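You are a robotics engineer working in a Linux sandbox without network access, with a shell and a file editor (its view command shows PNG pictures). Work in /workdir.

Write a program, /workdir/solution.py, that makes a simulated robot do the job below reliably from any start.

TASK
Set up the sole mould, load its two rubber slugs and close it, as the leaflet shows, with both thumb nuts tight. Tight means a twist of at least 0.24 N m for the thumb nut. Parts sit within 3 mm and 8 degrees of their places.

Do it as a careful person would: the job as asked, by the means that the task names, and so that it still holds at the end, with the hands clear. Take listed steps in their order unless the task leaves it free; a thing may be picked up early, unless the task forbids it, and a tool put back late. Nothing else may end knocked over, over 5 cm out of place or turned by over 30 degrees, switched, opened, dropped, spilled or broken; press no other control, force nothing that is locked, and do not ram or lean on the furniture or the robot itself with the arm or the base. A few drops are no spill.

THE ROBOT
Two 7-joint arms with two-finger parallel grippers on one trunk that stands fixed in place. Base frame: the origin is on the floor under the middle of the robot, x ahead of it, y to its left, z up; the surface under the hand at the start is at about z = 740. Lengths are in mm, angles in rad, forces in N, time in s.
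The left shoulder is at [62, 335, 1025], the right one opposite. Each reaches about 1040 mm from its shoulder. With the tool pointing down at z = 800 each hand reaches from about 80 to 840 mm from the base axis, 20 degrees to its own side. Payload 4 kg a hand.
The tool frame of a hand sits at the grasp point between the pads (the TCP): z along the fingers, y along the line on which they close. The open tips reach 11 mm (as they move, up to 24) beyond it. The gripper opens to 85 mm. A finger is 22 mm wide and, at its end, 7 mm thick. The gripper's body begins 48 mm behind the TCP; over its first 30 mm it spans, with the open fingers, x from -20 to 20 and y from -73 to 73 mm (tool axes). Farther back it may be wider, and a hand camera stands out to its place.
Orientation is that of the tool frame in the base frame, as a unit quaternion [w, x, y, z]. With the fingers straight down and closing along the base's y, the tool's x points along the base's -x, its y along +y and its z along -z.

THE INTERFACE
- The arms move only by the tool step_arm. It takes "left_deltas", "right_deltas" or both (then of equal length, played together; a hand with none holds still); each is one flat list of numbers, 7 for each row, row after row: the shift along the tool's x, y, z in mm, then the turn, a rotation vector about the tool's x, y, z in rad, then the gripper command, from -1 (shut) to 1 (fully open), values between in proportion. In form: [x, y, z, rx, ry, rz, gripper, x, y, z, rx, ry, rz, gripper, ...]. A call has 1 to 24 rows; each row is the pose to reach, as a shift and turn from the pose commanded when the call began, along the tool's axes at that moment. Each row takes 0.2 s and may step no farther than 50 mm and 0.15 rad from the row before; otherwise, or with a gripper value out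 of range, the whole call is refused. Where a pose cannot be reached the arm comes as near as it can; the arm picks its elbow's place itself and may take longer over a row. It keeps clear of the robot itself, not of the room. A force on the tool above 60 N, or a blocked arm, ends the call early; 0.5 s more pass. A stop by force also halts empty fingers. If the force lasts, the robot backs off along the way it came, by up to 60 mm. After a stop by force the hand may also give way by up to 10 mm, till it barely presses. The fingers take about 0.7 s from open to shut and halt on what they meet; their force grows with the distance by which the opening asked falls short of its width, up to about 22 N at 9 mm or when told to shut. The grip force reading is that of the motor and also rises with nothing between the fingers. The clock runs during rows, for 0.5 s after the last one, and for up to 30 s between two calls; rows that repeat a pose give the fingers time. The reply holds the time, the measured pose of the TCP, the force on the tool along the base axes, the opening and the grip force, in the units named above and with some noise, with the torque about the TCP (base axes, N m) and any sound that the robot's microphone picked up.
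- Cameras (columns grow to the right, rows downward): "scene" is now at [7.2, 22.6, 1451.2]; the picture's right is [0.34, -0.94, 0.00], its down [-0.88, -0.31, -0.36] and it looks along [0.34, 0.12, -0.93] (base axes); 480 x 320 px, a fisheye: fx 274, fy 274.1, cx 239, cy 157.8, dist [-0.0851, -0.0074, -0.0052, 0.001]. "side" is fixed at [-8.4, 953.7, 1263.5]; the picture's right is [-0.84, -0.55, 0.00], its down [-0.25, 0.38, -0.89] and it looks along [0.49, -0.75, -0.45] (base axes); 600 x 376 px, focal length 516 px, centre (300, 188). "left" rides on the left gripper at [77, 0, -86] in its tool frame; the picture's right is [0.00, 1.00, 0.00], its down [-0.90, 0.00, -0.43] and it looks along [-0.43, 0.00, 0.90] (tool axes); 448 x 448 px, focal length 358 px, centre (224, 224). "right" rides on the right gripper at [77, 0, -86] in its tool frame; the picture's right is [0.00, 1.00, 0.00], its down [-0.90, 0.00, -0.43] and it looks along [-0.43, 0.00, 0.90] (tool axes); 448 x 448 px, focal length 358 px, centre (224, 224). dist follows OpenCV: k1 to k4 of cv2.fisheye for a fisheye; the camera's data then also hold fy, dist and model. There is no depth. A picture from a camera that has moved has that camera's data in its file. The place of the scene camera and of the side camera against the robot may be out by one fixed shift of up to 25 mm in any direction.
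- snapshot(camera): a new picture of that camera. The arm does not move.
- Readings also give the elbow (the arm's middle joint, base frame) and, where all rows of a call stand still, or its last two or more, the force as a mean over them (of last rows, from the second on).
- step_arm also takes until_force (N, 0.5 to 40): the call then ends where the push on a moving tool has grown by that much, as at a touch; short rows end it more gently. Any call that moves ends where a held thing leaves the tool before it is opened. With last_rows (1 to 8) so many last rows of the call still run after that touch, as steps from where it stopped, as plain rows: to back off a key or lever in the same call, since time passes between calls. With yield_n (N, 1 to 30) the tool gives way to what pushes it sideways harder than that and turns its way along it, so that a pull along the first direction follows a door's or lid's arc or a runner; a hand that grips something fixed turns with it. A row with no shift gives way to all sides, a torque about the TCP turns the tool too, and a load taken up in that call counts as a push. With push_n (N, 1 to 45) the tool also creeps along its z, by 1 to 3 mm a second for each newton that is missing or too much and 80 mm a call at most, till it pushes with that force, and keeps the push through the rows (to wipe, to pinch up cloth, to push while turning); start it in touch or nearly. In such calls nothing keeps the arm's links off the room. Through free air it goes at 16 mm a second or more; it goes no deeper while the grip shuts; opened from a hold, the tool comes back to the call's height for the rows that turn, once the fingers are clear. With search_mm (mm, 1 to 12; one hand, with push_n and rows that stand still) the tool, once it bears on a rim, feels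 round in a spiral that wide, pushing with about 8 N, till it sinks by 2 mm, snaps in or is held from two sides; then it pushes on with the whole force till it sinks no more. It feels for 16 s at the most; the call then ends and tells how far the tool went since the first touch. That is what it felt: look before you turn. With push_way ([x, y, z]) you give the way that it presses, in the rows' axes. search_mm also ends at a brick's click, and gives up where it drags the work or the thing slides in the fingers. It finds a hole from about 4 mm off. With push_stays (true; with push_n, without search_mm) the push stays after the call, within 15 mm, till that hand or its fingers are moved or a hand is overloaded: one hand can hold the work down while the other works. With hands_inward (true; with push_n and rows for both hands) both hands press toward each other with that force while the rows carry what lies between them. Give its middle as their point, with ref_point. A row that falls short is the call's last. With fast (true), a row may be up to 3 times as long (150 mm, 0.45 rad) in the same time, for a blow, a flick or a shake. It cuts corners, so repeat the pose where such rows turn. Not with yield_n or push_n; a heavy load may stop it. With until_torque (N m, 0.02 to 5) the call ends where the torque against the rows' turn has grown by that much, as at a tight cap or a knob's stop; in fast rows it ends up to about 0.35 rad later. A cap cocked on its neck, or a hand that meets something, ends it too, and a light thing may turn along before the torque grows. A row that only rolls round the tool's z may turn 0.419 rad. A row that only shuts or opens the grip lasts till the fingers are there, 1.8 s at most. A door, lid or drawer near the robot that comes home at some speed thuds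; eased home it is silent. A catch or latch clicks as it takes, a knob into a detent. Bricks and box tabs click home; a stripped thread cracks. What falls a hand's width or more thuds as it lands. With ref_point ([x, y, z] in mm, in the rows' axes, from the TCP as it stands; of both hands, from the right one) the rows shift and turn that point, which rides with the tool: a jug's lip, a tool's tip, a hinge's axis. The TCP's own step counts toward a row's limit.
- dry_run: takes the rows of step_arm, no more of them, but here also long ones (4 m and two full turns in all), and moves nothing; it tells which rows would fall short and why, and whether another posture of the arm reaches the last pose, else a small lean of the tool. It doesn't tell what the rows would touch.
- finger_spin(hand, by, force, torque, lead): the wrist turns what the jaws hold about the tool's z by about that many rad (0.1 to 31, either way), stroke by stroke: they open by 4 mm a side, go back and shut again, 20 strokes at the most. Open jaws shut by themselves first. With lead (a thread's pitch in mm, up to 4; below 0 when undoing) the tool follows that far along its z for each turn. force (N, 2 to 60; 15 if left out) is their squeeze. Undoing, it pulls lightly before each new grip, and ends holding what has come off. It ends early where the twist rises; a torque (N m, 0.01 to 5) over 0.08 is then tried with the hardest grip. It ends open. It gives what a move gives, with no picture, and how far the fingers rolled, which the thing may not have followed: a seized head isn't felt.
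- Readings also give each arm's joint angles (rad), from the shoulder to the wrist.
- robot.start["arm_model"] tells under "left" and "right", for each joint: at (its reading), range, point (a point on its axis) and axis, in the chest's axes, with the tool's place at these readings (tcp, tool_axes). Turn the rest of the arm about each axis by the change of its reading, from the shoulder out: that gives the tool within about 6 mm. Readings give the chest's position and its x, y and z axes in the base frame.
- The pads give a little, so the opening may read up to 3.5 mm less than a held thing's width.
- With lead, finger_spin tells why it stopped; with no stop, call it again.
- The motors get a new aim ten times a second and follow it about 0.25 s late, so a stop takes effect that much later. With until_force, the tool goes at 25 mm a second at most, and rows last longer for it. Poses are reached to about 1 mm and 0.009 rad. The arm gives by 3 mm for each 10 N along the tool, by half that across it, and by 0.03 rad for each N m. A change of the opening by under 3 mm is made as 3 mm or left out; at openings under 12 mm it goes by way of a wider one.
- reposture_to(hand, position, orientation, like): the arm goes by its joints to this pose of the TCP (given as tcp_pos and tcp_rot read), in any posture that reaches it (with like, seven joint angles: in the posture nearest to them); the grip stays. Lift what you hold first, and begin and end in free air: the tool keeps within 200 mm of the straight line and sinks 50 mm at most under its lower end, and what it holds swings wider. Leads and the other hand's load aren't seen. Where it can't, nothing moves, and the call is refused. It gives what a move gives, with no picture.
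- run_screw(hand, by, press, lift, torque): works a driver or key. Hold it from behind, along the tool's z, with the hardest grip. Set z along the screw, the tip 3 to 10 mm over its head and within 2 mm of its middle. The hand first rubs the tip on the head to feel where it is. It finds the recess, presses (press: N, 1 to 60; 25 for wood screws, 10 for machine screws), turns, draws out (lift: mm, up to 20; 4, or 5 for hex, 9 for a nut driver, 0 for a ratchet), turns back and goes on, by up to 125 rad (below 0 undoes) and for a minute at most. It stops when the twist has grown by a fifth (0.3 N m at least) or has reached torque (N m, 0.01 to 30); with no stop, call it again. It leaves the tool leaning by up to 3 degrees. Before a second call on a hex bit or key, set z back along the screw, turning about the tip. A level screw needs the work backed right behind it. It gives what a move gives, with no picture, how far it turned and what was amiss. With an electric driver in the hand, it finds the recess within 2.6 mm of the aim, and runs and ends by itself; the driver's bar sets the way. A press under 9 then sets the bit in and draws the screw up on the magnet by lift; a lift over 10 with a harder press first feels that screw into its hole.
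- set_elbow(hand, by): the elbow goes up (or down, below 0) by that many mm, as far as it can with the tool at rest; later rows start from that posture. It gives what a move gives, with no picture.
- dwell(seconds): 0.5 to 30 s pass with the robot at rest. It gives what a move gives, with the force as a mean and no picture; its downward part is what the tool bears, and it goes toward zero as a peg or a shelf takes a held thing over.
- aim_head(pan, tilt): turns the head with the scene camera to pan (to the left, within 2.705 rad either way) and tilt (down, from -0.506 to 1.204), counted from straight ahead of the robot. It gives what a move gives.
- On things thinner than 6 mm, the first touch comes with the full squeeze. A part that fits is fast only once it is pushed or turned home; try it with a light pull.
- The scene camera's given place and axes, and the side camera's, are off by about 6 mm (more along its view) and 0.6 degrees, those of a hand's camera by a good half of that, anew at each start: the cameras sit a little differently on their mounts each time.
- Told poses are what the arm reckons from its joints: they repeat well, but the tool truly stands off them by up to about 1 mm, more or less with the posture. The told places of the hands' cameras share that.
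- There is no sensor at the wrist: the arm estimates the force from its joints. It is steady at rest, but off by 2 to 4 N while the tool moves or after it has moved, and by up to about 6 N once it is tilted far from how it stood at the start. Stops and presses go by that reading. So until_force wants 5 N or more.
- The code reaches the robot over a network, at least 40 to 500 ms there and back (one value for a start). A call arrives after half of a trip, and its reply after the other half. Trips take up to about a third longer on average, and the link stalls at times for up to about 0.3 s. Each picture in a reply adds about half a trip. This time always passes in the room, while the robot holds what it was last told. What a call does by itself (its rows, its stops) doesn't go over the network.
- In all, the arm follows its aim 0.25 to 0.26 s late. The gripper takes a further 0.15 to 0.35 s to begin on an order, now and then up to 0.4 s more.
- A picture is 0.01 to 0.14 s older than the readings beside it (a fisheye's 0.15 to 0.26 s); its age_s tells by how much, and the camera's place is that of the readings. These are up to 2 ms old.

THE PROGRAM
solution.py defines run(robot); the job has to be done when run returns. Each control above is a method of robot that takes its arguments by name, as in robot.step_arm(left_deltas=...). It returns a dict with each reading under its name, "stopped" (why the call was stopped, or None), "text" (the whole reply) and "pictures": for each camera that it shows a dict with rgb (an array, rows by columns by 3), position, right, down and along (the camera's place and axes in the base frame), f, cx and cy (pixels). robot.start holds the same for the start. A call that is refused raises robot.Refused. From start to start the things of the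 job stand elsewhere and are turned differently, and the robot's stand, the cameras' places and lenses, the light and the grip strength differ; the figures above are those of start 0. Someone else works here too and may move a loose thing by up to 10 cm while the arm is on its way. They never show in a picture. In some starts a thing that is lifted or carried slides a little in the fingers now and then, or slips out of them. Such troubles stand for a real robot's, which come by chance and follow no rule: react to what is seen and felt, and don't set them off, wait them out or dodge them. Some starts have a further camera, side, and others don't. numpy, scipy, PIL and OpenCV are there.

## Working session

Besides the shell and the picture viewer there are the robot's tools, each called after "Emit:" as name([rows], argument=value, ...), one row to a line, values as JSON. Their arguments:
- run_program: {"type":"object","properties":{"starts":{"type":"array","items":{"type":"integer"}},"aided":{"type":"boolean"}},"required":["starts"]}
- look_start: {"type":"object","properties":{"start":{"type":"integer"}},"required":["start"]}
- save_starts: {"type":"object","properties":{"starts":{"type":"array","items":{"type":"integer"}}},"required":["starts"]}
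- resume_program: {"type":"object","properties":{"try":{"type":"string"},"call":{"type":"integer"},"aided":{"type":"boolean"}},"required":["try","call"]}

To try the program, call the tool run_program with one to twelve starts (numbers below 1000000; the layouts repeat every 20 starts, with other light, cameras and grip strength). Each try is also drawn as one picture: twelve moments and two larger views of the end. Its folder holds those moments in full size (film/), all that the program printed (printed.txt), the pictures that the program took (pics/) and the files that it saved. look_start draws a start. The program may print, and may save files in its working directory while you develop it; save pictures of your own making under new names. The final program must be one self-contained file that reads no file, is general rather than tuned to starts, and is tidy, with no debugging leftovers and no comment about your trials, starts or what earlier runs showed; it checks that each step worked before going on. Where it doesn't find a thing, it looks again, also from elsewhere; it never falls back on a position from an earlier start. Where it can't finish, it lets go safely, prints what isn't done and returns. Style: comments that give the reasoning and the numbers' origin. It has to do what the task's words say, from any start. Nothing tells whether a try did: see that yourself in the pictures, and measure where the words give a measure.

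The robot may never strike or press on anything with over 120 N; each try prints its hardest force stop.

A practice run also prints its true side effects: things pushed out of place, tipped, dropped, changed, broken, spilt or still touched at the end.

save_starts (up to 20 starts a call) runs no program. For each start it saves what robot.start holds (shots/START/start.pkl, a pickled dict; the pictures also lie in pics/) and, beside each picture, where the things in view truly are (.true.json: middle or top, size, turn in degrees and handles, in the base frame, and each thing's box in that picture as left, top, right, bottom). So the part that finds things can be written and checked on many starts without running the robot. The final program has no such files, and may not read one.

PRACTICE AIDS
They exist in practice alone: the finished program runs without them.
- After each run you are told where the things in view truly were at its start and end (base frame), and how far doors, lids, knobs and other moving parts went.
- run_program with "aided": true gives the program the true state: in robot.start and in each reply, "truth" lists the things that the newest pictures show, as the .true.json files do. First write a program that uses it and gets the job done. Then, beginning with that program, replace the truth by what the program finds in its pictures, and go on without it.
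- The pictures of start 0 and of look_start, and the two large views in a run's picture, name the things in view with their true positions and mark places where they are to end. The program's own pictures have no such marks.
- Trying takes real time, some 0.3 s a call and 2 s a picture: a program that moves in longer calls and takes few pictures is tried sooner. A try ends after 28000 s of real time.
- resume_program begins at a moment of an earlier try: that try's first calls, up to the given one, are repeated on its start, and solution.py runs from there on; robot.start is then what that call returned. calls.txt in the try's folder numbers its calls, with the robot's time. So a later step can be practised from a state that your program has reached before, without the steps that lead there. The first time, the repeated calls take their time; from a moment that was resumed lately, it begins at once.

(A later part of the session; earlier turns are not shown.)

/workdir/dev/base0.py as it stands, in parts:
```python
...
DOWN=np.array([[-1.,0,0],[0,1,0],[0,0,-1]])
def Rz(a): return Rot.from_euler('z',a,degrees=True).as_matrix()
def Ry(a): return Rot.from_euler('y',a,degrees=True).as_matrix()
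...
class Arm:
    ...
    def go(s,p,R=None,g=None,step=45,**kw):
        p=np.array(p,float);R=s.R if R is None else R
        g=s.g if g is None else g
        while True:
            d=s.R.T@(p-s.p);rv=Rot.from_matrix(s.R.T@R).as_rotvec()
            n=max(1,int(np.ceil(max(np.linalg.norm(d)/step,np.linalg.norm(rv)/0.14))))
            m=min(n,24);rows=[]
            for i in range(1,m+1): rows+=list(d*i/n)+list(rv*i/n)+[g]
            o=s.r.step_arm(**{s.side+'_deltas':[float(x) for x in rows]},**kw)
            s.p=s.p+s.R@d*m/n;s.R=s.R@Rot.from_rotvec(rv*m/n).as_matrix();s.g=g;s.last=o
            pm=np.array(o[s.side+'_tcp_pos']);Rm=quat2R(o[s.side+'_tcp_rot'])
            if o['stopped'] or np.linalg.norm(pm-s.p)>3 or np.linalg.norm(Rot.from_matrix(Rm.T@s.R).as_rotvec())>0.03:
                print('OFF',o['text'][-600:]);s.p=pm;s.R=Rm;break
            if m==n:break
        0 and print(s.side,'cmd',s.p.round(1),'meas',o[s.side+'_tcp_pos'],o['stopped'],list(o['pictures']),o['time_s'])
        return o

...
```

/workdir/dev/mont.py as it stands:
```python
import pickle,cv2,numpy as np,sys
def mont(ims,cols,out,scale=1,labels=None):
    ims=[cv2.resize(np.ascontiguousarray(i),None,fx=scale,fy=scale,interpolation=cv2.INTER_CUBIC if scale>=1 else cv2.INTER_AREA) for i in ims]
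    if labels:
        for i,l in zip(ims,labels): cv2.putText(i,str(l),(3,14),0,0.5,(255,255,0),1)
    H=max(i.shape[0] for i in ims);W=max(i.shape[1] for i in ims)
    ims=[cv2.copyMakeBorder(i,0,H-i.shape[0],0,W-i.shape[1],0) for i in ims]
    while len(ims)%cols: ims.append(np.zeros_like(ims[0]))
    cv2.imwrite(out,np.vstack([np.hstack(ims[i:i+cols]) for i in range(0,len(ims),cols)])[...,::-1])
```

View /workdir/pics/a.png

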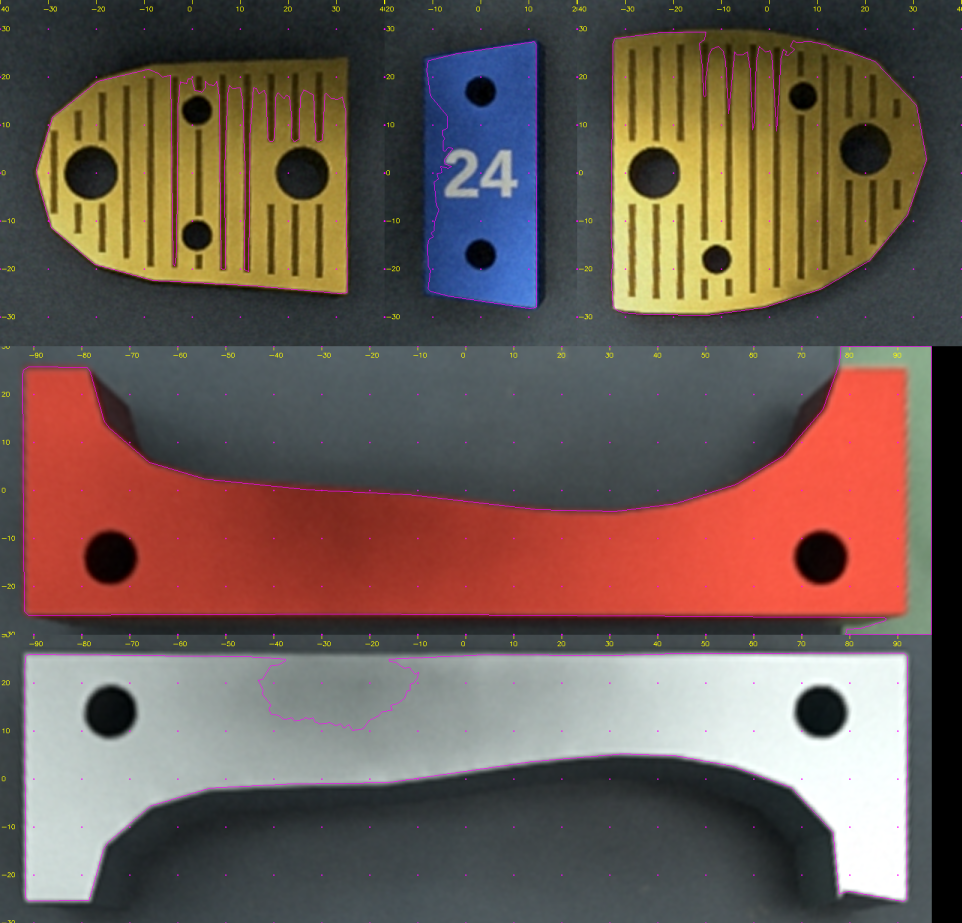

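```bash
cd /workdir
cat > dev/e3.py <<'E'
def run(robot):
    np.set_printoptions(suppress=True,linewidth=200,precision=2)
    L=Arm(robot,'left');R=Arm(robot,'right')
    shots=[]
    R.go([350,-450,1050])
    def st(o,tag=''): print(tag,o['time_s'],o['left_tcp_pos'],o['left_tcp_rot'],o['left_contact_force'],o['left_gripper_width'],o['left_gripper_force'],o['stopped'])
    def rows(r,**kw): return robot.step_arm(left_deltas=[float(x) for q in r for x in q],**kw)
    o=L.go([380,280,850],Rz(-45)@DOWN);st(o)
    for k in range(2): st(robot.dwell(seconds=1),'dwell')
    for d in [(.3,0,0)]*5+[(-.3,0,0)]*5+[(0,.3,0)]*4+[(0,-.3,0)]*4:
        st(rows([list(d)+[0,0,0,1]]),str(d))
    for w in (85,60,45,30,15,0):
        g=w/42.5-1
        o=rows([[0,0,0,0,0,0,g]]);st(o,'w%d'%w)
        p=robot.snapshot(camera='left')['pictures']['left'];shots.append((w,p,o))
        o=rows([[0,0,(o['left_tcp_pos'][2]-768)*i/3,0,0,0,g] for i in (1,2,3)])
        o=rows([[0,0,i*1.0,0,0,0,g] for i in range(1,24)],until_force=6);st(o,' touch')
        if w==85:print(o['text'])
        st(robot.dwell(seconds=0.5),' dwell')
        o=rows([[0,0,-40,0,0,0,g]]);st(o,' up40')
    pickle.dump(shots,open('shots.pkl','wb'))
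    print(robot.dry_run(left_deltas=[0,0,-100,0,0,0,1, 900,0,-100,0,0,0,1,0,0,-100,0,0,-3,1]))
E
cat dev/base0.py dev/e3.py > solution.py
```

```text
(no output)
```

Emit:
run_program(starts=[0])

```text
start 0: the program ran to its end; ended at 64 s after 59 calls; force stops 0; side effects: none; picture: runs/005_start0/film.png
truly, at the start (base frame, mm): guide pin middle [575.0, 26.0, 778.0], turned -90.0 degrees; guide pin middle [575.0, -38.0, 778.0], turned -90.0 degrees; guide pin middle [575.0, -102.0, 778.0], turned -90.0 degrees; guide pin middle [575.0, -166.0, 778.0], turned -90.0 degrees; core pin middle [315.0, 152.0, 752.0], turned 12.0 degrees; core pin middle [442.0, -261.0, 752.0], turned 88.0 degrees; core pin middle [520.0, -102.0, 761.0], turned -90.0 degrees; core pin middle [503.0, -166.0, 761.0], turned 116.0 degrees; heel tread plate middle [447.0, 15.0, 754.0], turned -90.0 degrees; size insert middle [383.0, -36.0, 754.0], turned 167.0 degrees; toe tread plate middle [448.0, -153.0, 754.0], turned -90.0 degrees; rubber slug middle [325.0, 196.0, 747.0], turned -110.0 degrees; rubber slug middle [356.0, 138.0, 747.0], turned -167.0 degrees; red cavity half middle [328.0, 447.0, 762.0], turned -90.0 degrees; silver cavity half middle [412.0, 496.0, 762.0], turned -89.0 degrees; mould lid middle [525.0, 498.0, 778.0], turned -89.0 degrees
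truly, at the end (base frame, mm): guide pin middle [575.0, 26.0, 778.0], turned -90.0 degrees; guide pin middle [575.0, -38.0, 778.0], turned -90.0 degrees; guide pin middle [575.0, -102.0, 778.0], turned -90.0 degrees; guide pin middle [575.0, -166.0, 778.0], turned -90.0 degrees; core pin middle [315.0, 152.0, 752.0], turned 12.0 degrees; core pin middle [442.0, -261.0, 752.0], turned 88.0 degrees; core pin middle [503.0, -166.0, 761.0], turned 116.0 degrees; heel tread plate middle [447.0, 15.0, 754.0], turned -90.0 degrees; size insert middle [383.0, -36.0, 754.0], turned 167.0 degrees; toe tread plate middle [448.0, -153.0, 754.0], turned -90.0 degrees; rubber slug middle [325.0, 196.0, 747.0], turned -110.0 degrees; rubber slug middle [356.0, 138.0, 747.0], turned -167.0 degrees; red cavity half middle [328.0, 447.0, 762.0], turned -90.0 degrees; silver cavity half middle [412.0, 496.0, 762.0], turned -89.0 degrees; mould lid middle [525.0, 498.0, 778.0], turned -89.0 degrees; clamp collar middle [271.0, -58.0, 745.0], turned -71.0 degrees
 798.3] [0.001, 0.384, 0.924, 0.001] [-1.6, -0.7, -1.2] 45.3 0.1 None
 touch 42.4 [380.1, 280.3, 761.8] [0.001, 0.384, 0.924, 0.002] [-1.1, -1.6, 1.9] 45.3 0.3 stopped in row 9 (left hand): the force on the tool changed by as much as was asked; the commanded pose now lies on the row's line, as far along as the tool got
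 dwell 43.5 [380.1, 280.3, 761.8] [0.001, 0.384, 0.924, 0.001] [-1.3, -1.4, 1.7] 45.3 0.0 None
 up40 44.2 [379.9, 280.2, 801.7] [0.002, 0.384, 0.924, 0.001] [-2.0, -1.1, -1.5] 45.3 0.0 None
w30 45.8 [379.9, 280.0, 801.4] [0.002, 0.384, 0.924, 0.001] [-2.3, -0.7, -1.2] 30.4 0.0 None
 touch 49.3 [380.4, 280.6, 763.7] [0.001, 0.383, 0.924, 0.001] [-1.6, -1.0, 0.6] 30.4 0.1 stopped in row 8 (left hand): the force on the tool changed by as much as was asked; the commanded pose now lies on the row's line, as far along as the tool got
 dwell 50.4 [380.3, 280.5, 763.7] [0.001, 0.383, 0.924, 0.001] [-1.8, -0.9, 0.3] 30.4 0.1 None
 up40 51.1 [380.3, 280.1, 803.5] [0.003, 0.383, 0.924, 0.001] [-0.8, -0.9, -1.1] 30.4 0.1 None
w15 52.3 [380.3, 280.0, 803.3] [0.002, 0.383, 0.924, 0.001] [-1.6, -1.0, -0.6] 15.2 0.0 None
 touch 55.6 [380.3, 280.6, 764.2] [0.001, 0.384, 0.924, 0.002] [-0.1, -1.0, 0.9] 15.2 0.1 stopped in row 7 (left hand): the force on the tool changed by as much as was asked; the commanded pose now lies on the row's line, as far along as the tool got
 dwell 56.7 [380.3, 280.6, 764.2] [0.001, 0.384, 0.924, 0.002] [-0.3, -0.8, 0.5] 15.2 0.0 None
 up40 57.4 [380.1, 280.5, 804.6] [0.002, 0.384, 0.924, 0.001] [-1.7, 0.4, -1.5] 15.2 0.1 None
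w0 58.6 [380.0, 280.4, 804.5] [0.001, 0.384, 0.924, 0.001] [-1.7, 0.5, -1.6] 0.0 16.3 None
 touch 61.9 [380.5, 280.3, 764.0] [0.001, 0.384, 0.924, 0.001] [-0.7, -1.0, 1.8] 0.0 16.2 stopped in row 7 (left hand): the force on the tool changed by as much as was asked; the commanded pose now lies on the row's line, as far along as the tool got
 dwell 62.9 [380.4, 280.2, 764.0] [0.001, 0.384, 0.924, 0.001] [-1.0, -0.9, 1.3] 0.0 16.0 None
 up40 63.7 [379.8, 280.1, 803.4] [0.002, 0.383, 0.924, 0.0] [-1.5, -2.1, -1.2] 0.0 16.3 None
{'stopped': None, 'text': 'left hand would fall short: row 3 (row 3: joint 6, 7 at its end (1 is at the shoulder); short by 106.0 mm and 0.349 rad; another posture of the arm reaches the last pose)', 'left hand would fall short': 'row 3 (row 3: joint 6, 7 at its end (1 is at the shoulder); short by 106.0 mm and 0.349 rad; another posture of the arm reaches the last pose)', 'pictures': {}}
```

```bash
cd /workdir; cat $(ls -d runs/*_start0 | tail -1)/printed.txt | cut -c1-900 | grep -v -e chest -e head -e ^right
```

```text
 7.5 [378.9, 280.4, 850.1] [0.0, 0.385, 0.923, 0.003] [-2.3, -0.8, -1.3] 85.1 0.1 None
dwell 9.1 [380.2, 280.3, 849.7] [0.0, 0.383, 0.924, 0.002] [-1.7, -1.0, -1.4] 85.1 0.0 None
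dwell 10.6 [380.2, 280.3, 849.7] [0.0, 0.383, 0.924, 0.002] [-1.7, -1.0, -1.5] 85.1 0.0 None
(0.3, 0, 0) 11.4 [380.2, 280.3, 849.7] [0.0, 0.383, 0.924, 0.002] [-1.7, -0.9, -1.5] 85.1 0.0 None
(0.3, 0, 0) 12.2 [380.2, 280.3, 849.7] [0.0, 0.383, 0.924, 0.002] [-1.7, -0.9, -1.4] 85.1 0.1 None
(0.3, 0, 0) 12.9 [379.6, 281.2, 849.8] [0.0, 0.383, 0.924, 0.002] [-1.6, -0.7, -1.2] 85.1 0.0 None
(0.3, 0, 0) 13.7 [379.7, 281.1, 849.8] [0.0, 0.383, 0.924, 0.002] [-1.5, -0.8, -1.2] 85.1 0.0 None
(0.3, 0, 0) 14.5 [379.7, 281.1, 849.8] [0.0, 0.383, 0.924, 0.002] [-1.6, -0.7, -1.2] 85.1 0.0 None
(-0.3, 0, 0) 15.2 [379.7, 281.1, 849.8] [0.0, 0.383, 0.924, 0.002] [-1.6, -0.8, -1.2] 85.1 0.0 None
(-0.3, 0, 0) 16.0 [379.7, 281.1, 849.8] [0.0, 0.383, 0.924, 0.002] [-1.6, -0.7, -1.2] 85.1 0.0 None
(-0.3, 0, 0) 16.8 [379.7, 281.1, 849.8] [0.0, 0.383, 0.924, 0.002] [-1.6, -0.8, -1.2] 85.1 0.1 None
(-0.3, 0, 0) 17.5 [379.9, 280.0, 849.8] [0.0, 0.383, 0.924, 0.002] [-1.8, 0.0, -1.3] 85.1 0.1 None
(-0.3, 0, 0) 18.3 [379.9, 280.0, 849.8] [0.0, 0.383, 0.924, 0.002] [-1.9, 0.0, -1.2] 85.1 0.1 None
(0, 0.3, 0) 19.1 [379.9, 280.0, 849.8] [0.0, 0.383, 0.924, 0.002] [-1.9, 0.0, -1.2] 85.1 0.0 None
(0, 0.3, 0) 19.8 [380.9, 280.4, 849.8] [0.0, 0.383, 0.924, 0.002] [-1.6, 0.0, -0.8] 85.1 0.0 None
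(0, 0.3, 0) 20.6 [380.8, 280.5, 849.7] [0.0, 0.383, 0.924, 0.002] [-1.6, 0.0, -0.9] 85.1 0.0 None
(0, 0.3, 0) 21.4 [380.9, 280.4, 849.7] [0.0, 0.383, 0.924, 0.002] [-1.6, -0.1, -0.9] 85.1 0.0 None
(0, -0.3, 0) 22.1 [380.9, 280.4, 849.7] [0.0, 0.383, 0.924, 0.002] [-1.7, 0.0, -0.9] 85.1 0.0 None
(0, -0.3, 0) 22.9 [380.9, 280.4, 849.7] [0.0, 0.383, 0.924, 0.002] [-1.7, -0.1, -0.9] 85.1 0.0 None
(0, -0.3, 0) 23.7 [379.9, 280.1, 849.6] [0.0, 0.383, 0.924, 0.002] [-1.0, -0.9, -0.4] 85.1 0.0 None
(0, -0.3, 0) 24.4 [380.0, 280.1, 849.8] [0.0, 0.383, 0.924, 0.002] [-1.0, -0.9, -0.4] 85.1 0.2 None
w85 25.2 [379.9, 280.1, 849.7] [0.0, 0.383, 0.924, 0.002] [-1.1, -0.9, -0.3] 85.1 0.2 None
 touch 28.4 [379.3, 280.3, 765.2] [0.0, 0.383, 0.924, 0.002] [-2.0, -2.1, -0.3] 85.1 0.1 stopped in row 6 (left hand): the force on the tool changed by as much as was asked; the commanded pose now lies on the row's line, as far along as the tool got
time_s: 28.4
left_tcp_pos: [379.3, 280.3, 765.2]
left_tcp_rot: [0.0, 0.383, 0.924, 0.002]
left_contact_force: [-2.0, -2.1, -0.3]
left_wrist_torque: [0.31, -0.32, -0.02]
left_gripper_width: 85.1
left_gripper_force: 0.1
left_joint angles: [0.621, 0.658, 0.644, 2.283, -0.916, 0.476, -1.585]
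left_elbow: [274.8, 183.8, 1356.1]
left joints allow a turn about the tool's z of: [6.283, -1.745]
stopped in row 6 (left hand): the force on the tool changed by as much as was asked; the commanded pose now lies on the row's line, as far along as the tool got
 dwell 29.4 [379.4, 280.2, 765.3] [-0.001, 0.382, 0.924, 0.002] [-3.9, -1.3, 0.4] 85.1 0.0 None
 up40 30.2 [380.3, 280.3, 804.9] [0.001, 0.383, 0.924, 0.001] [-2.3, -1.3, -2.1] 85.1 0.1 None
w60 31.4 [380.2, 280.2, 804.7] [0.001, 0.383, 0.924, 0.002] [-2.6, -1.7, -1.8] 60.5 0.1 None
 touch 35.7 [380.7, 280.2, 758.9] [0.0, 0.383, 0.924, 0.001] [-2.1, 0.1, 1.9] 60.5 0.0 stopped in row 12 (left hand): the force on the tool changed by as much as was asked; the commanded pose now lies on the row's line, as far along as the tool got
 dwell 36.8 [380.7, 280.1, 758.9] [0.001, 0.383, 0.924, 0.002] [-2.3, 0.2, 1.7] 60.5 0.1 None
 up40 37.7 [380.0, 280.0, 798.3] [0.001, 0.384, 0.924, 0.001] [-1.6, -0.7, -1.2] 60.5 0.1 None
w45 38.8 [379.9, 280.1, 798.3] [0.001, 0.384, 0.924, 0.001] [-1.6, -0.7, -1.2] 45.3 0.1 None
 touch 42.4 [380.1, 280.3, 761.8] [0.001, 0.384, 0.924, 0.002] [-1.1, -1.6, 1.9] 45.3 0.3 stopped in row 9 (left hand): the force on the tool changed by as much as was asked; the commanded pose now lies on the row's line, as far along as the tool got
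 dwell 43.5 [380.1, 280.3, 761.8] [0.001, 0.384, 0.924, 0.001] [-1.3, -1.4, 1.7] 45.3 0.0 None
 up40 44.2 [379.9, 280.2, 801.7] [0.002, 0.384, 0.924, 0.001] [-2.0, -1.1, -1.5] 45.3 0.0 None
w30 45.8 [379.9, 280.0, 801.4] [0.002, 0.384, 0.924, 0.001] [-2.3, -0.7, -1.2] 30.4 0.0 None
 touch 49.3 [380.4, 280.6, 763.7] [0.001, 0.383, 0.924, 0.001] [-1.6, -1.0, 0.6] 30.4 0.1 stopped in row 8 (left hand): the force on the tool changed by as much as was asked; the commanded pose now lies on the row's line, as far along as the tool got
 dwell 50.4 [380.3, 280.5, 763.7] [0.001, 0.383, 0.924, 0.001] [-1.8, -0.9, 0.3] 30.4 0.1 None
 up40 51.1 [380.3, 280.1, 803.5] [0.003, 0.383, 0.924, 0.001] [-0.8, -0.9, -1.1] 30.4 0.1 None
w15 52.3 [380.3, 280.0, 803.3] [0.002, 0.383, 0.924, 0.001] [-1.6, -1.0, -0.6] 15.2 0.0 None
 touch 55.6 [380.3, 280.6, 764.2] [0.001, 0.384, 0.924, 0.002] [-0.1, -1.0, 0.9] 15.2 0.1 stopped in row 7 (left hand): the force on the tool changed by as much as was asked; the commanded pose now lies on the row's line, as far along as the tool got
 dwell 56.7 [380.3, 280.6, 764.2] [0.001, 0.384, 0.924, 0.002] [-0.3, -0.8, 0.5] 15.2 0.0 None
 up40 57.4 [380.1, 280.5, 804.6] [0.002, 0.384, 0.924, 0.001] [-1.7, 0.4, -1.5] 15.2 0.1 None
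w0 58.6 [380.0, 280.4, 804.5] [0.001, 0.384, 0.924, 0.001] [-1.7, 0.5, -1.6] 0.0 16.3 None
 touch 61.9 [380.5, 280.3, 764.0] [0.001, 0.384, 0.924, 0.001] [-0.7, -1.0, 1.8] 0.0 16.2 stopped in row 7 (left hand): the force on the tool changed by as much as was asked; the commanded pose now lies on the row's line, as far along as the tool got
 dwell 62.9 [380.4, 280.2, 764.0] [0.001, 0.384, 0.924, 0.001] [-1.0, -0.9, 1.3] 0.0 16.0 None
 up40 63.7 [379.8, 280.1, 803.4] [0.002, 0.383, 0.924, 0.0] [-1.5, -2.1, -1.2] 0.0 16.3 None
{'stopped': None, 'text': 'left hand would fall short: row 3 (row 3: joint 6, 7 at its end (1 is at the shoulder); short by 106.0 mm and 0.349 rad; another posture of the arm reaches the last pose)', 'left hand would fall short': 'row 3 (row 3: joint 6, 7 at its end (1 is at the shoulder); short by 106.0 mm and 0.349 rad; another posture of the arm reaches the last pose)', 'pictures': {}}
```

```bash
cd /workdir
cd dev; python3 - <<'E'
from geo import *
S=pickle.load(open('/workdir/runs/005_start0/shots.pkl','rb'))
ims=[(255*(s[1]['rgb']/255.)**0.6).astype(np.uint8)[220:] for s in S]
mont(ims,3,'/workdir/pics/a.png',1.3)
E
```

```text
(no output)
```

View /workdir/pics/a.png

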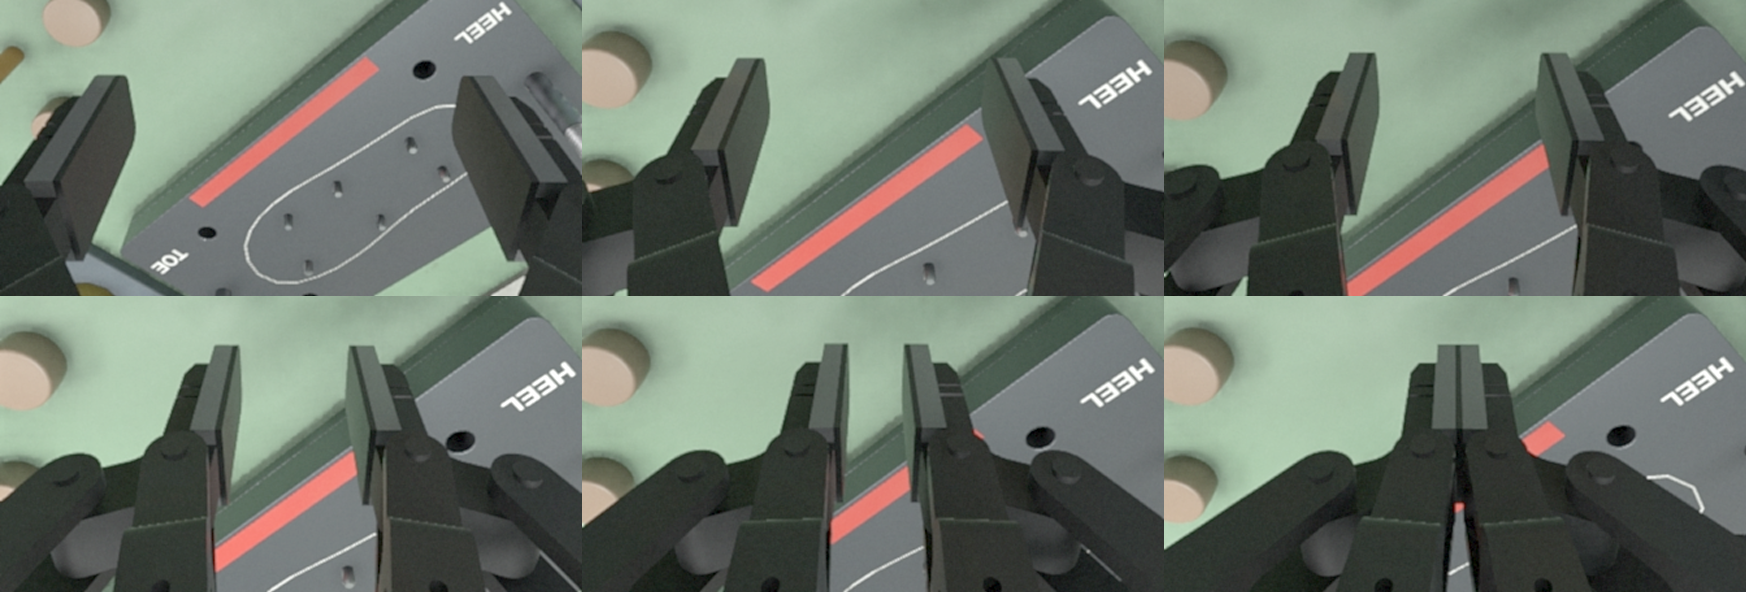

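```bash
cd /workdir; cat > dev/e4.py <<'E'
def run(robot):
    L=Arm(robot,'left');R=Arm(robot,'right')
    shots=[]
    def v(A,x,y,pitch):
        sy=335 if A.side=='left' else -335
        az=np.degrees(np.arctan2(y-sy,x+77-62));yaw=min(0,az-10)
        Rr=Rz(yaw)@Ry(pitch)@DOWN
        A.go(np.array([x,y,1070])-Rr@np.array([77,0,-86]),Rr)
        o=robot.snapshot(camera=A.side);shots.append((A.side,o['pictures'][A.side],A.last[A.side+'_tcp_pos'],A.last[A.side+'_tcp_rot'],A.last[A.side+'_joint angles'],o.get('truth')))
    R.go([R.p[0],min(R.p[1],-250),1040])
    rows=[(300,12),(490,12),(600,-10)]
    for k,y in enumerate((200,410,620)):
        for x,pt in (rows if k%2==0 else rows[::-1])[:3]:
            if y>500 and x>550: x,pt=560,-12
            v(L,x,y,pt)
    L.go([450,550,1040])
    for k,y in enumerate((-40,-290)):
        for x,pt in (rows if k%2==0 else rows[::-1]): v(R,x,y,pt)
    pickle.dump(shots,open('shots.pkl','wb'))
E
sed -i "s/print('OFF',o\['text'\]\[-600:\])/print('OFF',p.round(),[v for k,v in o.items() if 'reach' in k])/" dev/base0.py
cat dev/base0.py dev/e4.py > solution.py
```

```text
(no output)
```

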